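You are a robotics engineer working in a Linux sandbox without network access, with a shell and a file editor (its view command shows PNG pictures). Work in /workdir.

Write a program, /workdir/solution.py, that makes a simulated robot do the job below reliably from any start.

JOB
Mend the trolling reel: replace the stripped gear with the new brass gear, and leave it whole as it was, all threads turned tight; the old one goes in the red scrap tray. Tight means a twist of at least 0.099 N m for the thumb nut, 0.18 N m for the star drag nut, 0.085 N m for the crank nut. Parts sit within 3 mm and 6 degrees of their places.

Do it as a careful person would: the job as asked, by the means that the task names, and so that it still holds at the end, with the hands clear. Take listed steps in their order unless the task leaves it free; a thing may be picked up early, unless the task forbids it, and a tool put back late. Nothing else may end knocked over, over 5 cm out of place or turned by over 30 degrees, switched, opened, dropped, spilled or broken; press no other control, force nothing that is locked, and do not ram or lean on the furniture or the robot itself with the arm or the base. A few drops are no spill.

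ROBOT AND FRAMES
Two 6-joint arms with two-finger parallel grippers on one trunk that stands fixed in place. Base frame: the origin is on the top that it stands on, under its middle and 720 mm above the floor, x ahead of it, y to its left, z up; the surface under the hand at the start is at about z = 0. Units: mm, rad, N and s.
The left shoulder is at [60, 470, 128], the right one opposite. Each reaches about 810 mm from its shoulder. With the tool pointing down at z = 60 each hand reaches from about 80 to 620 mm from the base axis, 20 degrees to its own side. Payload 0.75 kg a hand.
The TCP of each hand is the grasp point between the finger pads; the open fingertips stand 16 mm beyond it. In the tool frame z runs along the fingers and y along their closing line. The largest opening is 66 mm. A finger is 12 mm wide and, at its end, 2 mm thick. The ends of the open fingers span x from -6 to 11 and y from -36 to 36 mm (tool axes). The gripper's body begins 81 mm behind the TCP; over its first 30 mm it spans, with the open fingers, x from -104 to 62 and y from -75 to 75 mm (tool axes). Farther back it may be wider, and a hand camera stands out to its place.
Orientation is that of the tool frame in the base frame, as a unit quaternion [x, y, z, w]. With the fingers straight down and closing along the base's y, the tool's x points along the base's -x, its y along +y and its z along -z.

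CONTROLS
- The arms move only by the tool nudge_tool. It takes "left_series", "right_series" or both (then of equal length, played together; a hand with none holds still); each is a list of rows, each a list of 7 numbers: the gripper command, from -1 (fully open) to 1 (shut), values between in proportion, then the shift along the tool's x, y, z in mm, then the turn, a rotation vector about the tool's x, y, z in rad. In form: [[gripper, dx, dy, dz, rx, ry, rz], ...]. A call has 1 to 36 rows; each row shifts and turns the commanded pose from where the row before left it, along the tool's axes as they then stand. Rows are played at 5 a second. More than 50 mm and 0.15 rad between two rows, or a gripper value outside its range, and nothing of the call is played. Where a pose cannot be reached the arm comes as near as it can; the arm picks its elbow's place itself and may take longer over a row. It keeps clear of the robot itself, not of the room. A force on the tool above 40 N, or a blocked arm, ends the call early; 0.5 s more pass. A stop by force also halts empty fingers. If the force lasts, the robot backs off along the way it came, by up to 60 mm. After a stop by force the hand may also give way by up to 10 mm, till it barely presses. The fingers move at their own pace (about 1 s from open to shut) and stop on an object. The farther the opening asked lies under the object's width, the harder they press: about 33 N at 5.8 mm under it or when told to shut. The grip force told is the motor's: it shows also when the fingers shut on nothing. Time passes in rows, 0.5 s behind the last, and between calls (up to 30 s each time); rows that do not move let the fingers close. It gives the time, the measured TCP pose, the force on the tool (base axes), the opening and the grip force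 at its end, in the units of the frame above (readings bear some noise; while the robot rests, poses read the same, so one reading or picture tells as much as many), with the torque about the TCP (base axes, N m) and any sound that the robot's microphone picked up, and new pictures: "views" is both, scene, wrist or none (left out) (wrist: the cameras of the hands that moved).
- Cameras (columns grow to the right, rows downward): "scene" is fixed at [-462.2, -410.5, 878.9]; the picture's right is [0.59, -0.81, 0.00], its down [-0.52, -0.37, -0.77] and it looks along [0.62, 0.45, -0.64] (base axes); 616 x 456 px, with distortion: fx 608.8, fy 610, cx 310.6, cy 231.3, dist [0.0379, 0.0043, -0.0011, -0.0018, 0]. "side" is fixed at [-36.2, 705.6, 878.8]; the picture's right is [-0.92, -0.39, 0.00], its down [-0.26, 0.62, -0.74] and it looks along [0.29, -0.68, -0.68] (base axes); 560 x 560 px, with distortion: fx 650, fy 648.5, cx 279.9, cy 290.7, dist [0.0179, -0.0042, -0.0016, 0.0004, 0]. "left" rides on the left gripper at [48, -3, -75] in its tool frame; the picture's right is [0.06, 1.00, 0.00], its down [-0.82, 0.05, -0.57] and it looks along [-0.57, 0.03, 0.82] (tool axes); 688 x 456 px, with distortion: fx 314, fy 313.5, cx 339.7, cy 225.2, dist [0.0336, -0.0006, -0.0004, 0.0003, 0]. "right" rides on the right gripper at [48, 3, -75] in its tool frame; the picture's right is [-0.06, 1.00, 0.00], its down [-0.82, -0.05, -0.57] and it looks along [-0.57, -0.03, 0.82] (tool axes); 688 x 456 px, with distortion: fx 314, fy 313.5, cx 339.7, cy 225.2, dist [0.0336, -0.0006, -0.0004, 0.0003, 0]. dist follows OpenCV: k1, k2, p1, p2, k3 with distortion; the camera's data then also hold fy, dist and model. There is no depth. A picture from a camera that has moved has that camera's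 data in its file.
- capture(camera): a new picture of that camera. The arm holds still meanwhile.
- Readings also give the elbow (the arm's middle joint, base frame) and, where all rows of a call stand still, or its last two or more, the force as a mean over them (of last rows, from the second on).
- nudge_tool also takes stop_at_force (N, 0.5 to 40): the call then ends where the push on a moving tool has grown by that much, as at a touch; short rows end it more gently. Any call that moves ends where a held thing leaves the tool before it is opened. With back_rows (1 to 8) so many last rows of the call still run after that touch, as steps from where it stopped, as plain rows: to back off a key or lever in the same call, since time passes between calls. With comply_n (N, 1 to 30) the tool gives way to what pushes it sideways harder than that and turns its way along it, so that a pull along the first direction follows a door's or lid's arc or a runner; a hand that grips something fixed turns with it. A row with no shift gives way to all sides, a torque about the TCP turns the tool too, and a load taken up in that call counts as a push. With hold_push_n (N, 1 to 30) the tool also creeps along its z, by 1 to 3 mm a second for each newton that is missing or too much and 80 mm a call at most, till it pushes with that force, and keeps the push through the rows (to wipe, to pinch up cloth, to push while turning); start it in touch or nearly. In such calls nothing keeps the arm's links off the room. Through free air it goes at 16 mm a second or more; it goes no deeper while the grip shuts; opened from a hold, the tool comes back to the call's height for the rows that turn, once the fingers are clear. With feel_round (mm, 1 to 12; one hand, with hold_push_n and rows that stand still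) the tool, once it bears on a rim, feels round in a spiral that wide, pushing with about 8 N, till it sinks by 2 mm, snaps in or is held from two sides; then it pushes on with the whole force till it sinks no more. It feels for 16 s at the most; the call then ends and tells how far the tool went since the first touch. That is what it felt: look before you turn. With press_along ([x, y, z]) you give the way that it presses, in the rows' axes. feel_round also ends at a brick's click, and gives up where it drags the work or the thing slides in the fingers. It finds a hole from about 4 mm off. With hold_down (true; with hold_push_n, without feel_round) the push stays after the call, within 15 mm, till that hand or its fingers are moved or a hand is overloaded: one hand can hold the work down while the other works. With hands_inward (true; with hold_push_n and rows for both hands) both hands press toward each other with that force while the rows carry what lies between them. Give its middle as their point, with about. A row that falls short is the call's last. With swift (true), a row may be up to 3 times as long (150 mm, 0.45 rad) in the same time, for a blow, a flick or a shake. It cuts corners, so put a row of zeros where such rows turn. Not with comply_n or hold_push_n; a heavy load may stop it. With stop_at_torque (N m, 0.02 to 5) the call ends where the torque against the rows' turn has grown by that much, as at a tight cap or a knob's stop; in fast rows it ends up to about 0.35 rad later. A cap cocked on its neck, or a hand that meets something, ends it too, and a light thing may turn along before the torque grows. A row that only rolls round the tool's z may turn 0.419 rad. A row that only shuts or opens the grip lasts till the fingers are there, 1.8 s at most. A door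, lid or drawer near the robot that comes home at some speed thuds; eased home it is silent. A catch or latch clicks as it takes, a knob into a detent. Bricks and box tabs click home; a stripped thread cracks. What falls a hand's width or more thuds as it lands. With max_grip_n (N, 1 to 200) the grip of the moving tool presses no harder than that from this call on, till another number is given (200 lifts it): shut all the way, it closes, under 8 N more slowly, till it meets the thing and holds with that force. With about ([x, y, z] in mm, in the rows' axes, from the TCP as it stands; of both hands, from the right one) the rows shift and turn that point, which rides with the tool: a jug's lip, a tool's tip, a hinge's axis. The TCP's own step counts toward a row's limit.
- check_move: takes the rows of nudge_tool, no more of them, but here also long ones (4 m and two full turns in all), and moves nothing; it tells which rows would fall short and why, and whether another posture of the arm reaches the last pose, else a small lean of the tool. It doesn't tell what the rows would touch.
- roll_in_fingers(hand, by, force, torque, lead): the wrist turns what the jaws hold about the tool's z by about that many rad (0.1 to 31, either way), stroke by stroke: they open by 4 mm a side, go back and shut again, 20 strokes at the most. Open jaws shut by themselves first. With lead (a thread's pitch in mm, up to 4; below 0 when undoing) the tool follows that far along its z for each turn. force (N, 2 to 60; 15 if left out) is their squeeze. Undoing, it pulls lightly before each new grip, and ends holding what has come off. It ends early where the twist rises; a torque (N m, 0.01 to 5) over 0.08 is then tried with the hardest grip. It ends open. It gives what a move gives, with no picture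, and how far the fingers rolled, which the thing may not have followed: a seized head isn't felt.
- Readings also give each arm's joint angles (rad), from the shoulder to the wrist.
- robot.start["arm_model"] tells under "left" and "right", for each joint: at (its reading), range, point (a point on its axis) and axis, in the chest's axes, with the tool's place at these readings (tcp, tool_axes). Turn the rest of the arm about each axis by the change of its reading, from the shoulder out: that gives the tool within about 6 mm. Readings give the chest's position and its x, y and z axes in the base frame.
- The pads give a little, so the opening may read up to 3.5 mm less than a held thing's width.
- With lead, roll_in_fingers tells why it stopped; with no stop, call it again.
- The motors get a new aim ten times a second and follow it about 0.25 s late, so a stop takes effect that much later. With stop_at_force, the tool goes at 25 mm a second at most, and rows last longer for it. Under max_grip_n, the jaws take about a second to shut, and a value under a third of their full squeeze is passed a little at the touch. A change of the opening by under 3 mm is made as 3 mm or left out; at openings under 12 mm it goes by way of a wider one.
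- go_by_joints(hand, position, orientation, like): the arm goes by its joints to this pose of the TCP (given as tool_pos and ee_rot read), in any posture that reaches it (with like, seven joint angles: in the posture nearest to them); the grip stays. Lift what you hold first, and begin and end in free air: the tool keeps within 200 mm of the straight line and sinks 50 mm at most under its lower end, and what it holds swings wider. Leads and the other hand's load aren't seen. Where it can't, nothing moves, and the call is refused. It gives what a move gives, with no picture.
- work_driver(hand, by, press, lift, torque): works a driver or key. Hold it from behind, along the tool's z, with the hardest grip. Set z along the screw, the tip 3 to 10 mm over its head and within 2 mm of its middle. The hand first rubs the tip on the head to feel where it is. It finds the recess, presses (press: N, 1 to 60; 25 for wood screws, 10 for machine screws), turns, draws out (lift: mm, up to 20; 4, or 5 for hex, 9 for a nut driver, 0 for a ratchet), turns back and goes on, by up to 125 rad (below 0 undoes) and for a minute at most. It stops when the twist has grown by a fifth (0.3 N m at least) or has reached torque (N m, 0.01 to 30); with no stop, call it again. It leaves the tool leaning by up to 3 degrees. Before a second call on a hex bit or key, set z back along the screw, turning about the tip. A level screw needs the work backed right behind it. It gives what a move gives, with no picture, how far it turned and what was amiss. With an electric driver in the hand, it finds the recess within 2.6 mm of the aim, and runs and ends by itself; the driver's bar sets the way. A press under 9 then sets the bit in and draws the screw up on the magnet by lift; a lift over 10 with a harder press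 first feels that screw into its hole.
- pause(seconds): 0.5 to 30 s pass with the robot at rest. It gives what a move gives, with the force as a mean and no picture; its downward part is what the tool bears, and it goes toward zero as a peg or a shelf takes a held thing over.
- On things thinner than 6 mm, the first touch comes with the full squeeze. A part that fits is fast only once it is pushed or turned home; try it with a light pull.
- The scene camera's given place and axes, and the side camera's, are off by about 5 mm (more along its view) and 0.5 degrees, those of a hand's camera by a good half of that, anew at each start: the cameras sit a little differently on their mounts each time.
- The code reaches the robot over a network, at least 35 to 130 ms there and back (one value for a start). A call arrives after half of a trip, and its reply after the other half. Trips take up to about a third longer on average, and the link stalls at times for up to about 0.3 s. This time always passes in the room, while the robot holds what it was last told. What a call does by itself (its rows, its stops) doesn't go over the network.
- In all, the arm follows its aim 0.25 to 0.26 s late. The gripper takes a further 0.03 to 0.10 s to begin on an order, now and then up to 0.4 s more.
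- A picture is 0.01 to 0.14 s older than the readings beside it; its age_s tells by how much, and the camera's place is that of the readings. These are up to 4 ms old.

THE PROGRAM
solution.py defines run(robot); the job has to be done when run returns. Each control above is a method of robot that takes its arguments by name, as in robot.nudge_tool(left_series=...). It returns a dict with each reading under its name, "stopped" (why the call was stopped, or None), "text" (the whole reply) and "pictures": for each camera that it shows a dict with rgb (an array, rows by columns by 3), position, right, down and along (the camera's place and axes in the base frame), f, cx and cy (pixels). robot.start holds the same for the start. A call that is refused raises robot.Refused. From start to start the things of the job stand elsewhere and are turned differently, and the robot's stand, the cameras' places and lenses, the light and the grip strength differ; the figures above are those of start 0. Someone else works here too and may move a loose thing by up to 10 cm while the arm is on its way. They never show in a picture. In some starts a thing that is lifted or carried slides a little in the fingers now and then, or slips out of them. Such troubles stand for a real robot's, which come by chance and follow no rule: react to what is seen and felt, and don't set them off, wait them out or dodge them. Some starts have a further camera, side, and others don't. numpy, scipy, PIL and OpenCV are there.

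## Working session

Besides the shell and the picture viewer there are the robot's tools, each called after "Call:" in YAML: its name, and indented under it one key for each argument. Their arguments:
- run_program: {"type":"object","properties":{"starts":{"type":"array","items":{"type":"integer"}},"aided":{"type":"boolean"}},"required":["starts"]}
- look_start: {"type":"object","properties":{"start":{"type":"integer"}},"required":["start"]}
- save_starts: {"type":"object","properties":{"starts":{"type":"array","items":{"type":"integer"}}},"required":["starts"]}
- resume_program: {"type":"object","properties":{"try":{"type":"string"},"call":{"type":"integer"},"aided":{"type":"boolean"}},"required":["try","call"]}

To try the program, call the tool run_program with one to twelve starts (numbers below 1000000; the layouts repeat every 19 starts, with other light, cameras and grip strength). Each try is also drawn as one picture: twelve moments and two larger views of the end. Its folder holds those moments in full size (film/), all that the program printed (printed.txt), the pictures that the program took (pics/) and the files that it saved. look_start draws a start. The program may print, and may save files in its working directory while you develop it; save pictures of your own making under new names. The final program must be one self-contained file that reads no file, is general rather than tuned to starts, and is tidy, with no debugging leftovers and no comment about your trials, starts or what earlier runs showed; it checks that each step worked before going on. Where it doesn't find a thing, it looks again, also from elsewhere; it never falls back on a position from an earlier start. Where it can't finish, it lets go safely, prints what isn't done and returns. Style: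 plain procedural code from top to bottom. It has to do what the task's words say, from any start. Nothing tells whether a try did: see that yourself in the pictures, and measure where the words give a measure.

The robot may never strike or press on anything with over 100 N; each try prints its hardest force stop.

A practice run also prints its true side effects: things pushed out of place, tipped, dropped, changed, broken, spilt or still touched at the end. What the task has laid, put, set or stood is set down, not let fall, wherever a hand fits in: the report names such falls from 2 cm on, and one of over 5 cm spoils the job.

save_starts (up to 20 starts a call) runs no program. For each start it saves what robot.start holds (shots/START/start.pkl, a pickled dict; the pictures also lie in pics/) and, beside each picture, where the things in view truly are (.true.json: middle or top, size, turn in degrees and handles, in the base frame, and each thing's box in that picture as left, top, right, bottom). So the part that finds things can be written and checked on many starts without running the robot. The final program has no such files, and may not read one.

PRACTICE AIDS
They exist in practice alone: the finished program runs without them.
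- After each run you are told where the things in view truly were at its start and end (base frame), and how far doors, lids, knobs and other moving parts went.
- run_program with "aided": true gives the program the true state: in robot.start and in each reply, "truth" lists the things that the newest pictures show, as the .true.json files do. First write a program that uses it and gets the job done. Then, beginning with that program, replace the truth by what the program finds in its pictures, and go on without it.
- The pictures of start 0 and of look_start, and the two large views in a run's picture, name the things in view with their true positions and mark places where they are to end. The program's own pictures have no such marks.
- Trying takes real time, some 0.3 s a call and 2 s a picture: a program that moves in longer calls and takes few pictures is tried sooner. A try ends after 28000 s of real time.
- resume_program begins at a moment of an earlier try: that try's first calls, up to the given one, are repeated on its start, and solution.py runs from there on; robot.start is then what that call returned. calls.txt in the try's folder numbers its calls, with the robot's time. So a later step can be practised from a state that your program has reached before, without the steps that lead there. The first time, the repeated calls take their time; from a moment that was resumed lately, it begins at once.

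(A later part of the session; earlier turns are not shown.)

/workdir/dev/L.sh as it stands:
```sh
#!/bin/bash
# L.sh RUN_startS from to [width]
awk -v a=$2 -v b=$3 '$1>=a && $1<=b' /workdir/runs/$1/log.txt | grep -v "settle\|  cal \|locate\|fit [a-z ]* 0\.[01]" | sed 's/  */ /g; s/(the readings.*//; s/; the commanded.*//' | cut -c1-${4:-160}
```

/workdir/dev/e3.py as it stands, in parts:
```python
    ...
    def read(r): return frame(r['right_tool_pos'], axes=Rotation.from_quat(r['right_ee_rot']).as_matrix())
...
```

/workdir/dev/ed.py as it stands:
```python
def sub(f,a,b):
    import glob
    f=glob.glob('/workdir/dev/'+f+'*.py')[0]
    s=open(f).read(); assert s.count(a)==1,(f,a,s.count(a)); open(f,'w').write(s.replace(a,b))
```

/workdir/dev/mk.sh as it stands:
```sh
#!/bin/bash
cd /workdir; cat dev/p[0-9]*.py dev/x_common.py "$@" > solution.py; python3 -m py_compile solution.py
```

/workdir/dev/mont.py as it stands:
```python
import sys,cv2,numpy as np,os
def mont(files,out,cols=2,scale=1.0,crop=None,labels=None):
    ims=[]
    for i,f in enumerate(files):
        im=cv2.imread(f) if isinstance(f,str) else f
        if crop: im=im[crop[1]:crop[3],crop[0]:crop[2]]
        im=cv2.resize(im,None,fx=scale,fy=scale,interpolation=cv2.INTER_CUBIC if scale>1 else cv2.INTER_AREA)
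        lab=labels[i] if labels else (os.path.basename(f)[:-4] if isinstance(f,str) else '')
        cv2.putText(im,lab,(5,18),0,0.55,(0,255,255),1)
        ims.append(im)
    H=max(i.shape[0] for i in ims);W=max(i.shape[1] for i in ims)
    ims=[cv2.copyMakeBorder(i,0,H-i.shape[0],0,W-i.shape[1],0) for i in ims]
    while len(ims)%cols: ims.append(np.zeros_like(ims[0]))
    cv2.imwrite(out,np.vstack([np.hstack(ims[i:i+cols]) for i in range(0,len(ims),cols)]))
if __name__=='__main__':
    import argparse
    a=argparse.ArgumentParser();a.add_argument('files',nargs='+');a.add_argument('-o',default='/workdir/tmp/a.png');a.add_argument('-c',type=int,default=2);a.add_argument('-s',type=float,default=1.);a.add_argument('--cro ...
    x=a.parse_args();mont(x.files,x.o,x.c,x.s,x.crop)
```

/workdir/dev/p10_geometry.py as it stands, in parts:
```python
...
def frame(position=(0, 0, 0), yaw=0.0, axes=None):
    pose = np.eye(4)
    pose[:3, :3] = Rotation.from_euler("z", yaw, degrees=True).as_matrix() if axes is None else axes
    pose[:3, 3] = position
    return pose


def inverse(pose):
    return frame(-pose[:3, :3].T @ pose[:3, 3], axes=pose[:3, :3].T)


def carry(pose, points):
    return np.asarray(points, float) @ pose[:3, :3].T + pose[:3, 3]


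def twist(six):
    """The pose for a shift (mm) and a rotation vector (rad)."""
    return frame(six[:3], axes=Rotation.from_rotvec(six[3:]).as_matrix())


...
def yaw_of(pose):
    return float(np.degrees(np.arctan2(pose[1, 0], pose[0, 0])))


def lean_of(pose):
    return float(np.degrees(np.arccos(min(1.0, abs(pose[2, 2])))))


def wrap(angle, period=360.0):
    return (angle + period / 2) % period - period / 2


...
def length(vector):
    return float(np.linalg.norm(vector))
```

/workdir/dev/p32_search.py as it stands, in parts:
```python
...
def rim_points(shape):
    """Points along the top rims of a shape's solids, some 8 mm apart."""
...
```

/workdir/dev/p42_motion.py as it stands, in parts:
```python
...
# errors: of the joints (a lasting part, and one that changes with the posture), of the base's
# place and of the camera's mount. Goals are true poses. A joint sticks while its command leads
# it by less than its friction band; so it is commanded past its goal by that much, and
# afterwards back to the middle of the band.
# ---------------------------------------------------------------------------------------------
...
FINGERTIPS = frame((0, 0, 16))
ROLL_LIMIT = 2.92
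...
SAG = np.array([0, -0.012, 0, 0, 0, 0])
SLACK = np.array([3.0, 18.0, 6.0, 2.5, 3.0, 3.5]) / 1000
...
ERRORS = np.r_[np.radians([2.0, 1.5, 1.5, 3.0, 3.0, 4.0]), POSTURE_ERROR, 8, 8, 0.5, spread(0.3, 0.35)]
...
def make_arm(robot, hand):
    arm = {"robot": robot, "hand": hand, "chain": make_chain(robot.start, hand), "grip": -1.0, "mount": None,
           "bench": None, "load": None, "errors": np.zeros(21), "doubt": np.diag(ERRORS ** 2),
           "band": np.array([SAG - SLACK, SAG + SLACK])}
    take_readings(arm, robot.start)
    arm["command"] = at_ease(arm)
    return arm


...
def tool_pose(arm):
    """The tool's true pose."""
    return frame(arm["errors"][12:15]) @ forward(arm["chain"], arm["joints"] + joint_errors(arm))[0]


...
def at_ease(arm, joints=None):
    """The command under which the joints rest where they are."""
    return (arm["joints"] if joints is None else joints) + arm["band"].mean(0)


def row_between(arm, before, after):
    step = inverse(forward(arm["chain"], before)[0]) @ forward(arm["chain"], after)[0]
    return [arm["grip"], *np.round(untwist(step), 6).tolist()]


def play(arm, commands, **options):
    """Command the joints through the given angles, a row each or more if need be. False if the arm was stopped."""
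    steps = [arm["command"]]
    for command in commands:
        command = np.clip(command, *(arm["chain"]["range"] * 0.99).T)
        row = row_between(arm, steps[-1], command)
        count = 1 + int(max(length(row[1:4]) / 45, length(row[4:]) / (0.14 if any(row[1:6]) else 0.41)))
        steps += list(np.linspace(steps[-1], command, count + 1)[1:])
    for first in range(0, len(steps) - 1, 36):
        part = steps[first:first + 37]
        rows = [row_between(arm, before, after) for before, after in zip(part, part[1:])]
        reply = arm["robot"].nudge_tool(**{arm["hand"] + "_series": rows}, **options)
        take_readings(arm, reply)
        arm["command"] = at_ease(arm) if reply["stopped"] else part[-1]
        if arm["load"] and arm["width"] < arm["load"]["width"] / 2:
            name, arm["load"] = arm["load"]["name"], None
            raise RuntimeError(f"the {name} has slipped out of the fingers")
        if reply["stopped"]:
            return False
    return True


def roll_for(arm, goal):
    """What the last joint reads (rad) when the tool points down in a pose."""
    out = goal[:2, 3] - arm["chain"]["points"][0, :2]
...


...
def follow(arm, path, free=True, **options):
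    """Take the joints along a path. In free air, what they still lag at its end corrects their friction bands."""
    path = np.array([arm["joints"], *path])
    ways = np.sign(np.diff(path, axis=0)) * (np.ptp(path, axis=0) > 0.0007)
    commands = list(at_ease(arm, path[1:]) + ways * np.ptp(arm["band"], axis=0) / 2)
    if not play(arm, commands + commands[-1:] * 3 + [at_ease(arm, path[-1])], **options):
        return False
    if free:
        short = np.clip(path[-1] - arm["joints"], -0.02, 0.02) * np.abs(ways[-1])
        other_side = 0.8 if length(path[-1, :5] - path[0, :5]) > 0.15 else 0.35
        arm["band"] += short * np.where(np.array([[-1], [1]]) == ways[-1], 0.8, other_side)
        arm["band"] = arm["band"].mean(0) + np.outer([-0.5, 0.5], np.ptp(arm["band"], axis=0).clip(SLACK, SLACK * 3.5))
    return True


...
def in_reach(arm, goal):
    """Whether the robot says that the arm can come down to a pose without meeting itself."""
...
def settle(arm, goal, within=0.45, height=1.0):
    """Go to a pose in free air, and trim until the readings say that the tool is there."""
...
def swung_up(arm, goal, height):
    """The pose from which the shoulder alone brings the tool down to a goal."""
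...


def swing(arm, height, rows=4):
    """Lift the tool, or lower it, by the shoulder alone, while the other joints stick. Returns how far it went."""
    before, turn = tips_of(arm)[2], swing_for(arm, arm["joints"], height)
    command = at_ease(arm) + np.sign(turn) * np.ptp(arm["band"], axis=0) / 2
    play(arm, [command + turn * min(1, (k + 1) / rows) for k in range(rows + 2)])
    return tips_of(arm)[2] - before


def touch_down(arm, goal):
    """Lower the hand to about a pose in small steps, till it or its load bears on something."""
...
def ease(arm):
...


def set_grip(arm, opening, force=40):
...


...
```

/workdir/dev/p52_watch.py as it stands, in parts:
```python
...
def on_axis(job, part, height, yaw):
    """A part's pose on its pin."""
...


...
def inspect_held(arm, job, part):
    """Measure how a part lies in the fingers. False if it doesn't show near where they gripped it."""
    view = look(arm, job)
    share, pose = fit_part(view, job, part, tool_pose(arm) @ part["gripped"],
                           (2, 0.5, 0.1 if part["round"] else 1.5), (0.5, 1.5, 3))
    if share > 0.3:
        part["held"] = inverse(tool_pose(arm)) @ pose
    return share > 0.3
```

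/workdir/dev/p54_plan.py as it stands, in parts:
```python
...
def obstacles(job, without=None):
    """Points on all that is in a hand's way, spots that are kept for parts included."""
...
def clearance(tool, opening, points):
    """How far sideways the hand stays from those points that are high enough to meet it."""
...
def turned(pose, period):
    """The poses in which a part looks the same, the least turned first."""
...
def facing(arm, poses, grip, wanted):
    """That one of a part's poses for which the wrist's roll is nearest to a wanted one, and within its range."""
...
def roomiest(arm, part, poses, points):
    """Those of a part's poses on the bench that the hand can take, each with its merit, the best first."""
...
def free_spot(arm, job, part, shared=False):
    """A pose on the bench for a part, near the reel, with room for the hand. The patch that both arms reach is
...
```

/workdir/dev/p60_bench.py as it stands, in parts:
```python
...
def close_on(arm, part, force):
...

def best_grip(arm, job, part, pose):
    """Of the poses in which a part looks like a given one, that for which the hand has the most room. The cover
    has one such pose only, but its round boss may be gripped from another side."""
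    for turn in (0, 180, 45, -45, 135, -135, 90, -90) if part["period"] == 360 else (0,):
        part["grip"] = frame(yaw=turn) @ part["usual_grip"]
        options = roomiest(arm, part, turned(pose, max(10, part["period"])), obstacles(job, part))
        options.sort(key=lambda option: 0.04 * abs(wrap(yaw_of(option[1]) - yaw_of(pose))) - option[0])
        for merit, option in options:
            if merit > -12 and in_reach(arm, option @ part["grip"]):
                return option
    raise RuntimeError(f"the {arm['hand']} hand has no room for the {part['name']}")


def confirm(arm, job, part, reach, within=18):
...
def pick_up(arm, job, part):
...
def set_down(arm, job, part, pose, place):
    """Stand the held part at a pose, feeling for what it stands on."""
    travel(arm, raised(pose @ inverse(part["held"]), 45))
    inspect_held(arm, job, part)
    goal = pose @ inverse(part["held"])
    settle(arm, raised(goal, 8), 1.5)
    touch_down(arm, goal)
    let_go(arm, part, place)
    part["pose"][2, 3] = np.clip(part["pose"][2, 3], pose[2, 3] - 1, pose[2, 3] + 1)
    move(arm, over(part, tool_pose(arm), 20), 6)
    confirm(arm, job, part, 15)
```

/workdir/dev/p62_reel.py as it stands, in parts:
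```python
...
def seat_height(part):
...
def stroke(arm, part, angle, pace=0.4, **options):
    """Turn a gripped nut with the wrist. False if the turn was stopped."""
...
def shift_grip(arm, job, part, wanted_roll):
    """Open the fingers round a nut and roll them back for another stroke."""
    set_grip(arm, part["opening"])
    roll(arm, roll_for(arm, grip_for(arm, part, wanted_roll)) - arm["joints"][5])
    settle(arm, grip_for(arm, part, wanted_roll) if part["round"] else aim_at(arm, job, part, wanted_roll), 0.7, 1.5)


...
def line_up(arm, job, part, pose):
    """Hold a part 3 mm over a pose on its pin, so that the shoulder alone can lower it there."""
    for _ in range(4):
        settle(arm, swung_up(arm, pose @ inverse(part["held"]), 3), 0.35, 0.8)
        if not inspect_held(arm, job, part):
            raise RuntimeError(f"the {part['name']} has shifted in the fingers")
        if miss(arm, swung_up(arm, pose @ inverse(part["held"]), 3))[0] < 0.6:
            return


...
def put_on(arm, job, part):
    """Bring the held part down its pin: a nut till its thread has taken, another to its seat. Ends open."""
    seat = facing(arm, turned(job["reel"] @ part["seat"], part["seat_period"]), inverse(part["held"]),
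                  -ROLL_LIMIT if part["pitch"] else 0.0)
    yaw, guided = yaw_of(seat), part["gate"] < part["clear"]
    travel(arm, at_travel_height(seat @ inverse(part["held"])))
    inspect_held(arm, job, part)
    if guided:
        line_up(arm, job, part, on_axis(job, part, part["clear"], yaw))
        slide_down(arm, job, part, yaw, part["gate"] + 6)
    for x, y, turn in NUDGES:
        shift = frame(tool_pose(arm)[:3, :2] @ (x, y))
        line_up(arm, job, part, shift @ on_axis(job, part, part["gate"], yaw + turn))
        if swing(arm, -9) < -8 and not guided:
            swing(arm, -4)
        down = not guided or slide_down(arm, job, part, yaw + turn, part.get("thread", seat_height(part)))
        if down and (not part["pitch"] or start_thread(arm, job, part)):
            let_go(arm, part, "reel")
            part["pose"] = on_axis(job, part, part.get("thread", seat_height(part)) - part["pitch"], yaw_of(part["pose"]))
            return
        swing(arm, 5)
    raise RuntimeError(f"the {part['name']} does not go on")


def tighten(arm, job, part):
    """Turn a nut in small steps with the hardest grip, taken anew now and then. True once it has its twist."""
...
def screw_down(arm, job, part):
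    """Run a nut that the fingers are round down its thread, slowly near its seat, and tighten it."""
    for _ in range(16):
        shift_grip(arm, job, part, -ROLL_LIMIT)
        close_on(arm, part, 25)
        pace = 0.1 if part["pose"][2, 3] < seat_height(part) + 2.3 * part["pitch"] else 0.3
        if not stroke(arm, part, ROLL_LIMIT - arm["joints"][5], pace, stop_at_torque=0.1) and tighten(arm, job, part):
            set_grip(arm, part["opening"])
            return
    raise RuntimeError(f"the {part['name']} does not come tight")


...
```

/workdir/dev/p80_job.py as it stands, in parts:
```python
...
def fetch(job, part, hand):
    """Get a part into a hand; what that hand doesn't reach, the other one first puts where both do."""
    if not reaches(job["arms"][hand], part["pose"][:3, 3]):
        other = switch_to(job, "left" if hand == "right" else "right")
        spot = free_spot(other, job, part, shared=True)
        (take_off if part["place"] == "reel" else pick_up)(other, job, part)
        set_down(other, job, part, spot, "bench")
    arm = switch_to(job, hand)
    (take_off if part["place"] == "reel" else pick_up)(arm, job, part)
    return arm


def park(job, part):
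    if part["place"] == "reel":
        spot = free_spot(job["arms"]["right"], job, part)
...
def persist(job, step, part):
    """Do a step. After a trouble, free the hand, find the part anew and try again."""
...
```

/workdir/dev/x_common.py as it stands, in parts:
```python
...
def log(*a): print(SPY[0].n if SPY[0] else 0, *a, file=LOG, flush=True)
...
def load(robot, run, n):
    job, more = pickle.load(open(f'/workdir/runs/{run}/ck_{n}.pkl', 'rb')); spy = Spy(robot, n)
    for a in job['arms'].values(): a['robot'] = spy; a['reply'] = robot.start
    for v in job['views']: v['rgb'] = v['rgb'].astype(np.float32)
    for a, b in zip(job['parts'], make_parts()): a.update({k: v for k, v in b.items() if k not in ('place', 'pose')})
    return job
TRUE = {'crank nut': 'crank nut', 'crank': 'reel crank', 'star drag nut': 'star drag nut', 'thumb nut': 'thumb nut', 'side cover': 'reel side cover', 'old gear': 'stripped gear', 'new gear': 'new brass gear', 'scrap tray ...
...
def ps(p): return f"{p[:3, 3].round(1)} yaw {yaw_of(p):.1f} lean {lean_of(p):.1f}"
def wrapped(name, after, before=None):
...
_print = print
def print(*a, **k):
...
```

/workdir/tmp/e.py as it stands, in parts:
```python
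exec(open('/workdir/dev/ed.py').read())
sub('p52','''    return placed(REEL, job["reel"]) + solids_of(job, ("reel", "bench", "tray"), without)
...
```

```bash
cd /workdir
python3 - <<'EOF'
exec(open('/workdir/dev/ed.py').read())
sub('p42', '''# place and of the camera's mount. Goals are true poses. A joint sticks while its command leads
# it by less than its friction band; so it is commanded past its goal by that much, and
# afterwards back to the middle of the band.''', '''# place and of the camera's mount. Goals are true poses. A joint sticks while its command leads
# it by less than its slack; so it is commanded past its goal by that much, and afterwards back
# to where it is at ease.''')
sub('p42', '''"bench": None, "load": None, "errors": np.zeros(21), "doubt": np.diag(ERRORS ** 2),
           "band": np.array([SAG - SLACK, SAG + SLACK])}''', '''"bench": None, "load": None, "errors": np.zeros(21), "doubt": np.diag(ERRORS ** 2), "slack": SLACK}''')
sub('p42', '''+ arm["band"].mean(0)


def row_between''', '''+ SAG


def row_between''')
sub('p42', '''arm["command"] = at_ease(arm) if reply["stopped"] else part[-1]''', '''arm["command"] = np.array(arm["joints"] if reply["stopped"] else part[-1])''')
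sub('p42', '''In free air, what they still lag at its end corrects their friction bands."""''', '''In free air, what they lag at its end corrects their slack and command."""''')
sub('p42', '''ways * np.ptp(arm["band"], axis=0) / 2)''', '''ways * arm["slack"])''')
sub('p42', '''        other_side = 0.8 if length(path[-1, :5] - path[0, :5]) > 0.15 else 0.35
        arm["band"] += short * np.where(np.array([[-1], [1]]) == ways[-1], 0.8, other_side)
        arm["band"] = arm["band"].mean(0) + np.outer([-0.5, 0.5], np.ptp(arm["band"], axis=0).clip(SLACK, SLACK * 3.5))
''', '''        share = 0.0 if length(path[-1, :5] - path[0, :5]) > 0.15 else 0.225
        arm["slack"] = np.clip(arm["slack"] + share * short * ways[-1], SLACK * 0.5, SLACK * 1.75)
        arm["command"] -= (0.8 - share) * short
''')
sub('p42', '''np.sign(turn) * np.ptp(arm["band"], axis=0) / 2''', '''np.sign(turn) * arm["slack"]''')
sub('p62', '''    """Open the fingers round a nut and roll them back for another stroke."""
    set_grip(arm, part["opening"])
''', '''    """Open the fingers round a nut, so that the wrist springs to its command, and roll back for another stroke."""
    set_grip(arm, part["opening"])
    arm["command"][5] = arm["joints"][5]
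''')
# thumb nut seating: hardest grip and a lower stop in the slow strokes
sub('p62', '''        close_on(arm, part, 25)
        pace = 0.1 if part["pose"][2, 3] < seat_height(part) + 2.3 * part["pitch"] else 0.3
        if not stroke(arm, part, ROLL_LIMIT - arm["joints"][5], pace, stop_at_torque=0.1) and tighten(arm, job, part):
''', '''        force, pace = (200, 0.1) if part["pose"][2, 3] < seat_height(part) + 2.3 * part["pitch"] else (25, 0.3)
        close_on(arm, part, force)
        runs_on = stroke(arm, part, ROLL_LIMIT - arm["joints"][5], pace, stop_at_torque=0.08, stop_at_force=25)
        if not runs_on and tighten(arm, job, part):
''')
sub('p62', '''    """Hold a part 3 mm over a pose on its pin, so that the shoulder alone can lower it there."""
    for _ in range(4):
        settle(arm, swung_up(arm, pose @ inverse(part["held"]), 3), 0.35, 0.8)
''', '''    """Hold a part 4 mm over a pose on its pin, so that the shoulder alone can lower it there."""
    for _ in range(4):
        settle(arm, swung_up(arm, pose @ inverse(part["held"]), 4), 0.35, 0.8)
''')
sub('p62', '''swung_up(arm, pose @ inverse(part["held"]), 3))[0] < 0.6''', '''swung_up(arm, pose @ inverse(part["held"]), 4))[0] < 0.6''')
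sub('p62', '''    inspect_held(arm, job, part)
    if guided:
''', '''    inspect_held(arm, job, part)
    settle(arm, on_axis(job, part, part["clear"] + 14, yaw) @ inverse(part["held"]), 2.0, 2.0)
    if guided:
''')
sub('p62', '''if swing(arm, -9) < -8 and not guided:''', '''if swing(arm, -10) < -9 and not guided:''')
sub('p52', '''    if share > 0.3:
        part["held"] = inverse(tool_pose(arm)) @ pose
    return share > 0.3''', '''    if share > 0.3:
        part["held"] = inverse(tool_pose(arm)) @ pose
    return share > 0.15''')
sub('x_common', '''a['reply'] = robot.start
''', '''a['reply'] = robot.start
    for a in job['arms'].values():
        if 'band' in a: b = a.pop('band'); a['slack'] = np.ptp(b, axis=0) / 2; a['command'] = a['command'] - (b.mean(0) - SAG)
''')
EOF
grep -n band dev/p[0-9]*.py; python3 - <<'EOF'
import pickle,sys
sys.path.insert(0,'/workdir/dev')
exec(open('/workdir/dev/dv.py').read())
job,_=pickle.load(open('/workdir/runs/029_start2/ck_838.pkl','rb'))
arm=job['arms']['right']; part=job['parts'][1]
print(job['reel'][:3,3], [(p['name'],p['place'],p['pose'][:3,3].round()) for p in job['parts']], job['leaflet'][:3,3], yaw_of(job['leaflet']))
EOF
dev/L.sh 029_start2 852 880 150 | head -24
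```

```text
[ 114. -106.    0.] [('crank nut', 'bench', array([ 226., -222.,    0.])), ('crank', 'bench', array([271., -87.,   1.])), ('star drag nut', 'reel', array([ 114., -106.,  116.])), ('thumb nut', 'reel', array([ 142., -137.,  104.])), ('thumb nut', 'reel', array([142., -75., 104.])), ('side cover', 'reel', array([ 114., -106.,   84.])), ('old gear', 'tray', array([148., 143.,   5.])), ('new gear', 'reel', array([ 114., -106.,   84.])), ('scrap tray', 'bench', array([148., 145.,  -0.]))] [345. -75.   0.] -12.499999999999998
852 # nudge_tool heard: thud | stopped in row 10 (right hand): the held thing left the tool
852 !!! Trouble: the crank has slipped out of the fingers.
852 > free_hand
855 < free_hand 3
855 > search crank
859 fit crank 0.73 84 [222.7 -93.2 -0. ] yaw 18.3 lean 0.1 by [-0.6 -0. -0. ] T [215.0, -97.0] z0.0 yaw -72.0 tilt 0
859 < search 4 bench [222.7 -93.2 -0. ] yaw 18.3 lean 0.0
859 > pick_up crank right
859 !!! Trouble: the right hand has no room for the crank.
859 > free_hand
862 < free_hand 3
862 > search crank
866 fit crank 0.95 72 [223. -92.8 -0. ] yaw 18.2 lean 0.1 by [-0.1 -0. -0. ] T [215.0, -97.0] z0.0 yaw -72.0 tilt 0
866 < search 4 bench [223. -92.8 -0. ] yaw 18.2 lean 0.0
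866 > pick_up crank right
866 !!! Trouble: the right hand has no room for the crank.
866 > free_hand
869 < free_hand 3
869 > search crank
873 fit crank 0.97 73 [222.8 -92.8 0. ] yaw 18.2 lean 0.1 by [0.5 0.7 0. ] T [215.0, -97.0] z0.0 yaw -72.0 tilt 0
873 < search 4 bench [222.8 -92.8 0. ] yaw 18.2 lean 0.0
873 > pick_up crank right
873 !!! Trouble: the right hand has no room for the crank.
873 > free_hand
```

```bash
cd /workdir && cat dev/moves.py | head -20; python3 dev/moves.py 028 029 2>&1 | cut -c1-200 | tail -30
```

```text
"""when did things on the bench change place between kept views, without the hand"""
import pickle,glob,sys,re,numpy as np
for run in sorted(sum([glob.glob(f'/workdir/runs/{r}*') for r in sys.argv[1:]],[])):
    last={};steps=[(int(l.split()[0]),l.split(' ',1)[1].strip()) for l in open(run+'/log.txt') if re.match(r'\d+ > ',l)]
    for f in sorted(glob.glob(run+'/v/*.pkl')):
        n=int(f[-8:-4]);d=pickle.load(open(f,'rb'))
        for t in d['truth'] or []:
            c=t.get('centre') or t.get('top');k=t['name'];z=t.get('foot_top_z',[0])[0]
            if k=='thumb nut' or 'leaflet' in k: continue
            if k in last and z<5 and last[k][2]<5 and np.hypot(*(np.array(c[:2])-last[k][1][:2]))>14:
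                print(run.split('/')[-1],k,last[k][0],'->',n,last[k][1][:2],c[:2],'yaw',last[k][3],t['yaw'],'tilt',t.get('tilt'),[s for s in steps if s[0]<n][-1])
            last[k]=(n,c,z,t['yaw'])
028_start11 new brass gear 430 -> 436 [228.0, -207.0] [235.0, -112.0] yaw -160.0 -159.0 tilt 0 (430, '> pick_up new gear right')
028_start16 reel side cover 559 -> 565 [260.0, -366.0] [233.0, -442.0] yaw 150.0 149.0 tilt 0 (559, '> pick_up side cover right')
028_start6 crank nut 981 -> 987 [15.0, -209.0] [-39.0, -271.0] yaw -68.0 -65.0 tilt 0 (975, '> pick_up crank nut right')
029_start13 new brass gear 495 -> 502 [199.0, -6.0] [226.0, -61.0] yaw 144.0 161.0 tilt 0 (497, '> pick_up new gear right')
029_start14 reel crank 843 -> 861 [122.0, -259.0] [14.0, -198.0] yaw -120.0 -120.0 tilt 93 (857, '> search crank')
029_start2 reel crank 847 -> 859 [262.0, -91.0] [215.0, -97.0] yaw -90.0 -72.0 tilt 0 (855, '> search crank')
```

```bash
cd /workdir && cat > dev/t_block.py <<'EOF'
import pickle,sys,glob,re
exec(open('/workdir/dev/dv.py').read())
rng=np.random.default_rng(0); tot={}
for run in sorted(glob.glob('/workdir/runs/029_*')):
    cks=[l.split() for l in open(run+'/log.txt') if 'CHECKPOINT' in l]
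    order=[7,5,4,3,2,1,0]
    for ck,idx in zip(cks[7:],order):
        job,_=pickle.load(open(f'{run}/ck_{ck[0]}.pkl','rb')); arm=job['arms']['right']; part=job['parts'][idx]
        pts=obstacles(job,part); rim=rim_points(part['shape']); n=bad=0; worst=[]
        while n<40:
            a=rng.uniform(0,2*np.pi); d=rng.uniform(50,100)
            pose=frame((d*np.cos(a),d*np.sin(a),0))@part['pose']
            r=carry(pose,rim)[:,:2]
            loc=carry(inverse(job['reel']),carry(pose,rim))
            if np.min(np.linalg.norm(r[:,None]-pts[None,:,:2],axis=2))<8 or pose[0,3]<-45 or ((abs(loc[:,0]-20)<60)&(abs(loc[:,1])<74)).any(): continue
            n+=1; best=-99
            for turn in (0, 180, 45, -45, 135, -135, 90, -90) if part["period"] == 360 else (0,):
                part["grip"] = frame(yaw=turn) @ part["usual_grip"]
                for p in turned(pose,max(10,part['period'])):
                    t=p@part['grip']
                    if abs(roll_for(arm,t))<ROLL_LIMIT: best=max(best,clearance(t,part['opening'],pts))
            tot.setdefault(part['name'],[]).append(best)
for k,v in tot.items(): v=np.array(v); print(k,len(v),'clear<0: %.3f  <-6: %.3f  <-12: %.3f'%((v<0).mean(),(v<-6).mean(),(v<-12).mean()))
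EOF
python3 dev/t_block.py
```

```text
new gear 480 clear<0: 0.125  <-6: 0.031  <-12: 0.006
side cover 480 clear<0: 0.006  <-6: 0.002  <-12: 0.000
thumb nut 960 clear<0: 0.177  <-6: 0.104  <-12: 0.068
star drag nut 480 clear<0: 0.069  <-6: 0.037  <-12: 0.027
crank 480 clear<0: 0.115  <-6: 0.079  <-12: 0.048
crank nut 400 clear<0: 0.200  <-6: 0.160  <-12: 0.117
```

```bash
cd /workdir && python3 - <<'EOF'
exec(open('/workdir/dev/ed.py').read())
sub('p60', '''def best_grip(arm, job, part, pose):
    """Of the poses in which a part looks like a given one, that for which the hand has the most room. The cover
    has one such pose only, but its round boss may be gripped from another side."""
    for turn in (0, 180, 45, -45, 135, -135, 90, -90) if part["period"] == 360 else (0,):
        part["grip"] = frame(yaw=turn) @ part["usual_grip"]
        options = roomiest(arm, part, turned(pose, max(10, part["period"])), obstacles(job, part))
        options.sort(key=lambda option: 0.04 * abs(wrap(yaw_of(option[1]) - yaw_of(pose))) - option[0])
        for merit, option in options:
            if merit > -12 and in_reach(arm, option @ part["grip"]):
                return option
''', '''def best_grip(arm, job, part, pose):
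    """Of the poses in which a part looks like a given one, that for which the hand has the most room. The cover
    has one such pose only, but its round boss may be gripped from another side. Next to a tall thing the hand leans."""
    points, turns = obstacles(job, part), (0, 180, 45, -45, 135, -135, 90, -90) if part["period"] == 360 else (0,)
    for lean, turn in [(lean, turn) for lean in (0, 0.3, -0.3, 0.5, -0.5) for turn in turns]:
        leaning = FINGERTIPS @ twist([0, 0, 0, 0, lean, 0]) @ inverse(FINGERTIPS)
        part["grip"] = frame(yaw=turn) @ part["usual_grip"] @ leaning
        options = roomiest(arm, part, turned(pose, max(10, part["period"])), points)
        options.sort(key=lambda option: 0.04 * abs(wrap(yaw_of(option[1]) - yaw_of(pose))) - option[0])
        for merit, option in options:
            if merit > (0 if lean else -12) and in_reach(arm, option @ part["grip"]):
                return option
''')
sub('p80', '''    (take_off if part["place"] == "reel" else pick_up)(arm, job, part)
    return arm
''', '''    (take_off if part["place"] == "reel" else pick_up)(arm, job, part)
    if lean_of(part["grip"]) > 1:
        set_down(arm, job, part, free_spot(arm, job, part), "bench")
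        pick_up(arm, job, part)
    return arm
''')
EOF
cat > dev/e18.py <<'EOF'

_follow = follow
def follow(arm, path, free=True, **options):
    r = _follow(arm, path, free, **options)
    if len(path) > 10: log('   follow', len(path), 'lag', ((path[-1] - arm['joints']) * 1000).round(), 'slack', (arm['slack'] * 1000).round())
    return r
wrapped('best_grip', lambda r, n, arm, job, part, pose: log('   best_grip', n, ps(r), 'lean %.0f' % lean_of(part['grip'])))
def run(robot):
    try:
        job = load(robot, '029_start14', 835); arm = job['arm']; crank, nut = job['parts'][1], job['parts'][0]
        persist(job, refit, crank)
        for off in ((55, -92), (100, 0)):
            pick_up(arm, job, nut)
            # put the nut where only a leaning hand fits: take it again with a lean first
            target = frame(job['reel'][:3, 3] + (*off, 0))
            set_down(arm, job, nut, free_spot(arm, job, nut), 'bench')
            want = best_grip(arm, job, nut, target); grip = nut['grip']
            real = globals()['best_grip']
            def forced(arm, job, part, pose): part['grip'] = grip; return facing(arm, turned(pose, 10), grip, 0.0)
            globals()['best_grip'] = forced; pick_up(arm, job, nut); globals()['best_grip'] = real
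            set_down(arm, job, nut, want, 'bench')
            log('PLACED')
            fetch(job, nut, 'right')
            set_down(arm, job, nut, free_spot(arm, job, nut), 'bench')
        persist(job, refit, nut)
    except Exception: log(traceback.format_exc()); _print(traceback.format_exc()[-300:])
EOF
dev/mk.sh dev/e18.py
```

```text
(no output)
```

Call:
resume_program:
  try: "029_start14"
  call: 835
  aided: true

```text
start 14: the program ran to its end; ended at 1884 s after 78 calls; force stops 0; side effects: none; picture: runs/033_start14/film.png
truly, at the start (base frame, mm): new brass gear middle [81.0, -200.0, 8.0], turned -152.0 degrees; reel side cover middle [125.0, -10.0, 100.0], turned -90.0 degrees; reel crank middle [105.0, -10.0, 154.0], turned -90.0 degrees; thumb nut middle [133.0, 21.0, 113.0], turned -90.0 degrees; thumb nut middle [133.0, -41.0, 113.0], turned -90.0 degrees; star drag nut middle [105.0, -12.0, 123.0], turned -90.0 degrees; crank nut middle [105.0, -10.0, 153.0], turned -90.0 degrees; red scrap tray top [20.0, 128.0, 4.0], turned -105.0 degrees; reel leaflet middle [483.0, -129.0, 133.0], turned -93.0 degrees; rod handle leaflet middle [444.0, 730.0, 133.0], turned -90.0 degrees
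truly, at the end (base frame, mm): reel side cover middle [125.0, -10.0, 100.0], turned -90.0 degrees; reel crank middle [105.0, -10.0, 154.0], turned -90.0 degrees; thumb nut middle [133.0, 21.0, 113.0], turned 44.0 degrees; thumb nut middle [133.0, -41.0, 113.0], turned 74.0 degrees; star drag nut middle [107.0, -8.0, 123.0], turned 47.0 degrees; crank nut middle [242.0, -94.0, 8.0], turned -118.0 degrees; stripped gear middle [18.0, 127.0, 12.0], turned -105.0 degrees; red scrap tray top [20.0, 128.0, 4.0], turned -105.0 degrees; reel leaflet middle [483.0, -129.0, 133.0], turned -93.0 degrees; red scrap tray middle [20.0, 128.0, 13.0], turned -105.0 degrees; rod handle leaflet middle [444.0, 730.0, 133.0], turned -90.0 degrees
t['grip']
  File "solution.py", line 1594, in g
    r = f(*a, **k); after(r, SPY[0].n - n, *a, **k); return r
  File "solution.py", line 1066, in best_grip
    raise RuntimeError(f"the {arm['hand']} hand has no room for the {part['name']}")
RuntimeError: the right hand has no room for the crank nut
```

```bash
cd /workdir && dev/L.sh 033_start14 0 2000 150 | grep -v " fit \|stroke True\| grip t\|held True" | head -120
```

```text
835 > pick_up crank right
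836 best_grip 1 [ 135.6 -254.6 -0.2] yaw -29.6 lean 0.0 lean 0
848 push to 1.9 t 1763.7 tip [ 136.3 -250.8 2. ] yaw 60.2 lean 0.1 w 34.2 0.0 F [-0.1, 5.4, -5.2] Tz 0.04 q6 0.28
849 push to 0.2 t 1765.3 tip [ 135.8 -252.5 0.6] yaw 60.2 lean 0.1 w 34.2 0.1 F [-1.5, 3.7, -7.5] Tz 0.08 q6 0.28
850 push to -1.4 t 1766.9 tip [ 136.3 -252.1 0.6] yaw 60.1 lean 0.2 w 34.4 0.3 F [-0.8, 1.5, -2.7] Tz 0.01 q6 0.29
852 < pick_up 17 None
852 > put_on crank right
868 > slide_down crank right
869 push to 148.3 t 1804.0 tip [117.9 -3.2 148.1] yaw 89.8 lean 0.0 w 18.6 32.6 F [-1.4, -8.3, -6.0] Tz 0.0 q6 -0.04
869 < slide_down 1 True
877 swing -10.0 -> -3.5 t 1819.0 tip [118.1 -2.3 145.4] yaw 90.0 lean 0.8 w 18.6 33.2 F [-1.3, -8.4, 7.2] Tz 0.0 q6 -0.04
877 > slide_down crank right
878 push to 135.4 t 1821.4 tip [117.9 -3.1 138.3] yaw 90.0 lean 0.5 w 18.6 33.5 F [-0.4, -8.3, -3.5] Tz 0.04 q6 -0.04
879 push to 134.1 t 1823.3 tip [117.9 -2.5 138.3] yaw 90.0 lean 0.9 w 18.6 32.8 F [-1.4, -8.6, -3.4] Tz -0.01 q6 -0.04
879 < slide_down 2 True
881 < put_on 29 None
881 > check_seated crank right
883 on pin True match 0.74
883 < check_seated 2 None
883 CHECKPOINT refit crank t 1829.3 19:18
883 > pick_up crank nut right
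884 best_grip 1 [ 284.5 -195.5 -0.6] yaw 60.1 lean 0.0 lean 0
887 follow 11 lag [ 1. -1. 4. -9. 7. 3.] slack [ 4. 19. 5. 2. 3. 2.]
900 < pick_up 17 None
901 spot [255. -90. 0.] yaw 60.0 lean 0.0
901 > set_down crank nut right
907 push to 6.7 t 1875.1 tip [254.5 -90.7 5. ] yaw 60.4 lean 0.4 w 16.8 33.2 F [2.3, 5.8, -0.2] Tz 0.02 q6 0.12
908 push to 3.7 t 1876.7 tip [254.9 -89.5 4.9] yaw 60.5 lean 0.1 w 16.8 33.3 F [0.7, -1.1, -0.9] Tz 0.0 q6 0.12
909 push to 0.7 t 1878.6 tip [254.9 -89.4 4.8] yaw 60.4 lean 0.0 w 16.8 32.8 F [0.1, -0.9, 3.8] Tz -0.02 q6 0.12
913 < set_down 12 None
913 Traceback (most recent call last):
```

```bash
cd /workdir && cat > dev/t_lean.py <<'EOF'
import pickle
exec(open('/workdir/dev/dv.py').read())
job,_=pickle.load(open('/workdir/runs/033_start14/ck_883.pkl','rb')); arm=job['arms']['right']; part=job['parts'][0]
pts=obstacles(job,part)
for off in ((55,-92),(55,-100),(100,0),(110,0),(-60,-60),(20,-100)):
    pose=frame(job['reel'][:3,3]+(*off,0)); out=[]
    for lean in (0,.3,-.3,.5,-.5):
        part['grip']=part['usual_grip']@FINGERTIPS@twist([0,0,0,0,lean,0])@inverse(FINGERTIPS)
        o=roomiest(arm,part,turned(pose,10),pts); out.append('%.1f: %.0f@%.0f'%(lean,o[0][0],yaw_of(o[0][1])))
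    print(off,out)
EOF
python3 dev/t_lean.py
```

```text
(55, -92) ['0.0: -19@-50', '0.3: -0@-90', '-0.3: -15@110', '0.5: -1@-90', '-0.5: -1@100']
(55, -100) ['0.0: -13@-50', '0.3: 7@-90', '-0.3: -8@110', '0.5: 7@-90', '-0.5: 4@100']
(100, 0) ['0.0: -27@0', '0.3: -8@40', '-0.3: -12@-180', '0.5: 5@0', '-0.5: 1@-180']
(110, 0) ['0.0: -21@20', '0.3: 0@0', '-0.3: -2@-180', '0.5: 14@0', '-0.5: 9@-180']
(-60, -60) ['0.0: -20@-140', '0.3: -6@-140', '-0.3: -18@30', '0.5: -5@-150', '-0.5: -4@40']
(20, -100) ['0.0: -24@-60', '0.3: 3@-80', '-0.3: -16@100', '0.5: 3@-80', '-0.5: 5@100']
```

```bash
cd /workdir && python3 - <<'EOF'
exec(open('/workdir/dev/ed.py').read())
sub('p60', 'if merit > (0 if lean else -12) and', 'if merit > (-6 if lean else -12) and')
EOF
dev/mk.sh dev/e18.py
```

```text
(no output)
```

Call:
resume_program:
  try: "029_start14"
  call: 835
  aided: true

```text
start 14: the program ran to its end; ended at 2059 s after 181 calls; force stops 0; side effects: none; picture: runs/034_start14/film.png
truly, at the start (base frame, mm): new brass gear middle [81.0, -200.0, 8.0], turned -152.0 degrees; reel side cover middle [125.0, -10.0, 100.0], turned -90.0 degrees; reel crank middle [105.0, -10.0, 154.0], turned -90.0 degrees; thumb nut middle [133.0, 21.0, 113.0], turned -90.0 degrees; thumb nut middle [133.0, -41.0, 113.0], turned -90.0 degrees; star drag nut middle [105.0, -12.0, 123.0], turned -90.0 degrees; crank nut middle [105.0, -10.0, 153.0], turned -90.0 degrees; red scrap tray top [20.0, 128.0, 4.0], turned -105.0 degrees; reel leaflet middle [483.0, -129.0, 133.0], turned -93.0 degrees; rod handle leaflet middle [444.0, 730.0, 133.0], turned -90.0 degrees
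truly, at the end (base frame, mm): reel side cover middle [125.0, -10.0, 100.0], turned -90.0 degrees; reel crank middle [105.0, -10.0, 154.0], turned -90.0 degrees; thumb nut middle [133.0, 21.0, 113.0], turned 44.0 degrees; thumb nut middle [133.0, -41.0, 113.0], turned 74.0 degrees; star drag nut middle [107.0, -8.0, 123.0], turned 47.0 degrees; crank nut middle [242.0, -94.0, 8.0], turned -136.0 degrees; stripped gear middle [18.0, 127.0, 12.0], turned -105.0 degrees; red scrap tray top [20.0, 128.0, 4.0], turned -105.0 degrees; reel leaflet middle [483.0, -129.0, 133.0], turned -93.0 degrees; red scrap tray middle [20.0, 128.0, 13.0], turned -105.0 degrees; rod handle leaflet middle [444.0, 730.0, 133.0], turned -90.0 degrees
); return r
  File "solution.py", line 1080, in pick_up
    confirm(arm, job, part, 15)
    ~~~~~~~^^^^^^^^^^^^^^^^^^^^
  File "solution.py", line 1073, in confirm
    raise RuntimeError(f"the {part['name']} does not stand where it should")
RuntimeError: the crank nut does not stand where it should
```

```bash
cd /workdir && dev/L.sh 034_start14 883 2000 150 | grep -v "stroke True\|held True\|push to" | head -120
```

```text
884 < put_on 25 None
884 > check_seated crank right
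886 fit crank 0.89 194 [118.1 -5.8 137.7] yaw 0.1 lean 0.4 by [0.1 0.2 0.7] T [105.0, -10.0] z137.0 yaw -90.0 tilt 0
886 on pin True match 0.70
886 < check_seated 2 None
886 CHECKPOINT refit crank t 1833.5 19:38
886 > pick_up crank nut right
887 best_grip 1 [ 284.5 -195.5 -0.6] yaw 60.1 lean 0.0 lean 0
890 follow 11 lag [ 6. 8. -6. -8. 4. 7.] slack [ 4. 18. 8. 1. 2. 2.]
892 fit crank nut 0.77 33 [ 283.9 -196.3 -0.6] yaw 60.1 lean 0.1 by [ 0.8 0.7 -0. ] T [272.0, -200.0] z0.0 yaw -118.0 tilt 0
894 fit crank nut 0.79 49 [ 284.1 -196.2 -0.6] yaw 60.1 lean 0.1 by [1.3 2.1 0. ] T [272.0, -200.0] z0.0 yaw -118.0 tilt 0
901 grip t 1861.7 tip [ 284.1 -195.4 5.2] yaw 61.1 lean 0.8 w 17.0 33.2 F [2.8, 2.0, -0.1] Tz 0.05 q6 -0.08
902 < pick_up 16 None
903 spot [255. -90. 0.] yaw 60.0 lean 0.0
903 > set_down crank nut right
907 fit crank nut 0.54 26 [254.9 -92.4 43. ] yaw 59.6 lean 0.0 by [-0. 0.1 -0. ] T [242.0, -96.0] z43.0 yaw -118.0 tilt 0
916 fit crank nut 0.71 40 [255.8 -87.7 -0.2] yaw 60.0 lean 0.1 by [ 0.8 1.6 -0. ] T [243.0, -91.0] z0.0 yaw -118.0 tilt 0
916 < set_down 13 None
917 best_grip 1 [173. -98. 0.] yaw -90.0 lean 0.0 lean 17
917 > pick_up crank nut right
920 fit crank nut 0.26 13 [255.5 -88.1 -0.1] yaw 70.0 lean 0.0 by [-0.2 -0.3 0.1] T [243.0, -91.0] z0.0 yaw -118.0 tilt 0
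922 fit crank nut 0.42 23 [255.6 -87.9 -0.1] yaw 70.0 lean 0.0 by [ 0.1 0.2 -0.1] T [243.0, -91.0] z0.0 yaw -118.0 tilt 0
926 grip t 1903.7 tip [255.9 -87.6 4.9] yaw 70.0 lean 17.0 w 16.6 32.7 F [1.5, 1.3, -0.3] Tz 0.0 q6 -0.02
927 < pick_up 10 None
927 > set_down crank nut right
929 follow 27 lag [-2. 10. 1. 3. 2. -3.] slack [ 2. 20. 6. 1. 2. 2.]
931 fit crank nut 0.37 20 [173.1 -99.1 41.1] yaw -90.0 lean 0.4 by [ 0. -0.2 -0.1] T [160.0, -103.0] z42.0 yaw 82.0 tilt 0
940 fit crank nut 0.45 20 [173.3 -98.1 -0.5] yaw -89.7 lean 0.0 by [0. 0.1 0. ] T [161.0, -103.0] z0.0 yaw 82.0 tilt 0
940 < set_down 13 None
940 PLACED
940 > pick_up crank nut right
941 best_grip 1 [173.3 -98.1 -0.5] yaw -89.7 lean 0.0 lean 17
944 fit crank nut 0.35 15 [173.7 -98. -0.4] yaw -89.7 lean 0.0 by [-0.6 0.2 0.1] T [161.0, -103.0] z0.0 yaw 82.0 tilt 0
947 fit crank nut 0.41 22 [173.5 -98.1 -0.8] yaw -89.7 lean 0.0 by [-0.2 -1. -0.3] T [161.0, -103.0] z0.0 yaw 82.0 tilt 0
952 grip t 1953.3 tip [172.6 -98. 4.7] yaw -90.0 lean 17.1 w 16.6 32.9 F [0.6, 2.1, -0.4] Tz 0.02 q6 2.73
953 < pick_up 13 None
954 spot [255. -90. 0.] yaw 60.0 lean 0.0
954 > set_down crank nut right
956 follow 25 lag [ -2. -13. 17. -0. -10. 3.] slack [ 2. 18. 7. 3. 3. 6.]
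958 fit crank nut 0.25 16 [255.4 -89.2 44.2] yaw 60.1 lean 0.1 by [-0. 0.1 -0. ] T [243.0, -93.0] z45.0 yaw -134.0 tilt 0
966 fit crank nut 0.45 22 [255.1 -89.8 -0.5] yaw 60.3 lean 0.0 by [ 0.8 0.3 -0.2] T [243.0, -93.0] z0.0 yaw -134.0 tilt 0
966 < set_down 12 None
966 > pick_up crank nut right
967 best_grip 1 [255.1 -89.8 -0.5] yaw 60.3 lean 0.0 lean 0
970 fit crank nut 0.76 32 [255.2 -89.7 -0.5] yaw 60.3 lean 0.1 by [ 0.5 1.6 -0. ] T [243.0, -93.0] z0.0 yaw -134.0 tilt 0
973 fit crank nut 0.82 50 [255.7 -89.5 -0.5] yaw 60.3 lean 0.1 by [0.5 1.1 0. ] T [243.0, -93.0] z0.0 yaw -134.0 tilt 0
978 grip t 2002.0 tip [256.2 -89.7 5.2] yaw 60.3 lean 0.3 w 16.3 33.2 F [1.4, 1.4, -0.4] Tz -0.02 q6 0.13
979 < pick_up 13 None
980 spot [255. -90. 0.] yaw 60.0 lean 0.0
980 > set_down crank nut right
982 fit crank nut 0.59 26 [255.4 -89.3 45.2] yaw 60.0 lean 0.1 by [-0. 0.2 -0. ] T [243.0, -93.0] z46.0 yaw -135.0 tilt 0
990 fit crank nut 0.82 46 [256.2 -89.5 -0.7] yaw 60.1 lean 0.1 by [1.2 1.7 0. ] T [243.0, -93.0] z0.0 yaw -135.0 tilt 0
990 < set_down 10 None
990 > pick_up crank nut right
991 best_grip 1 [256.2 -89.5 -0.7] yaw 60.1 lean 0.0 lean 0
994 fit crank nut 0.74 32 [256. -89.5 -0.7] yaw 60.1 lean 0.1 by [ 1.3 1.5 -0. ] T [243.0, -93.0] z0.0 yaw -135.0 tilt 0
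996 fit crank nut 0.78 49 [256. -89.6 -0.7] yaw 60.1 lean 0.1 by [1. 0.9 0. ] T [243.0, -93.0] z0.0 yaw -135.0 tilt 0
999 grip t 2033.2 tip [256.6 -89. 3.9] yaw 60.0 lean 0.3 w 16.3 33.2 F [2.0, 4.7, -0.3] Tz -0.01 q6 0.13
1000 < pick_up 10 None
1001 spot [255. -90. 0.] yaw 60.0 lean 0.0
1001 > set_down crank nut right
1003 fit crank nut 0.61 27 [256.3 -90. 44.7] yaw 60.0 lean 0.0 by [ 0.2 0.5 -0. ] T [244.0, -94.0] z45.0 yaw -136.0 tilt 0
1012 fit crank nut 0.79 44 [254.3 -90.5 -0.8] yaw 60.1 lean 0.1 by [1.6 1.7 0. ] T [242.0, -94.0] z0.0 yaw -136.0 tilt 0
1012 < set_down 11 None
1013 best_grip 1 [218. -6. 0.] yaw 0.0 lean 0.0 lean 29
1013 > pick_up crank nut right
1016 Traceback (most recent call last):
```

```bash
cd /workdir && awk '$1>=1013' runs/034_start14/log.txt | grep "fit\|locate" | cut -c1-170; python3 dev/vo.py 034_start14 0 920 944 1016
```

```text
1016    locate [(0.91, [254.0, -91.0], 70), (-0.0, [269.0, -106.0], 70)]
1016    fit crank nut 0.08 7 [253.6 -90.5  -0.8] yaw 70.1 lean 0.0 by [-0.5  0.2 -0. ] T [242.0, -94.0] z0.0 yaw -136.0 tilt 0Traceback (most recent call last):
  File "/workdir/dev/vo.py", line 9, in <module>
    part=job['parts'][int(name)];sh,pose=fit_part(v,job,part,part['pose'],(3,3,.3),(.3,.3,4));print(n,round(sh,2),pose[:3,3],round(yaw_of(pose),1))
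                                         ~~~~~~~~^^^^^^^^^^^^^^^^^^^^^^^^^^^^^^^^^^^^^^^^^^^^
  File "/workdir/dev/p52_watch.py", line 44, in fit_part
    others = scenery(job, part) + solids_of(job, job["arms"], part)
                                                 ~~~^^^^^^^^
KeyError: 'arms'
```

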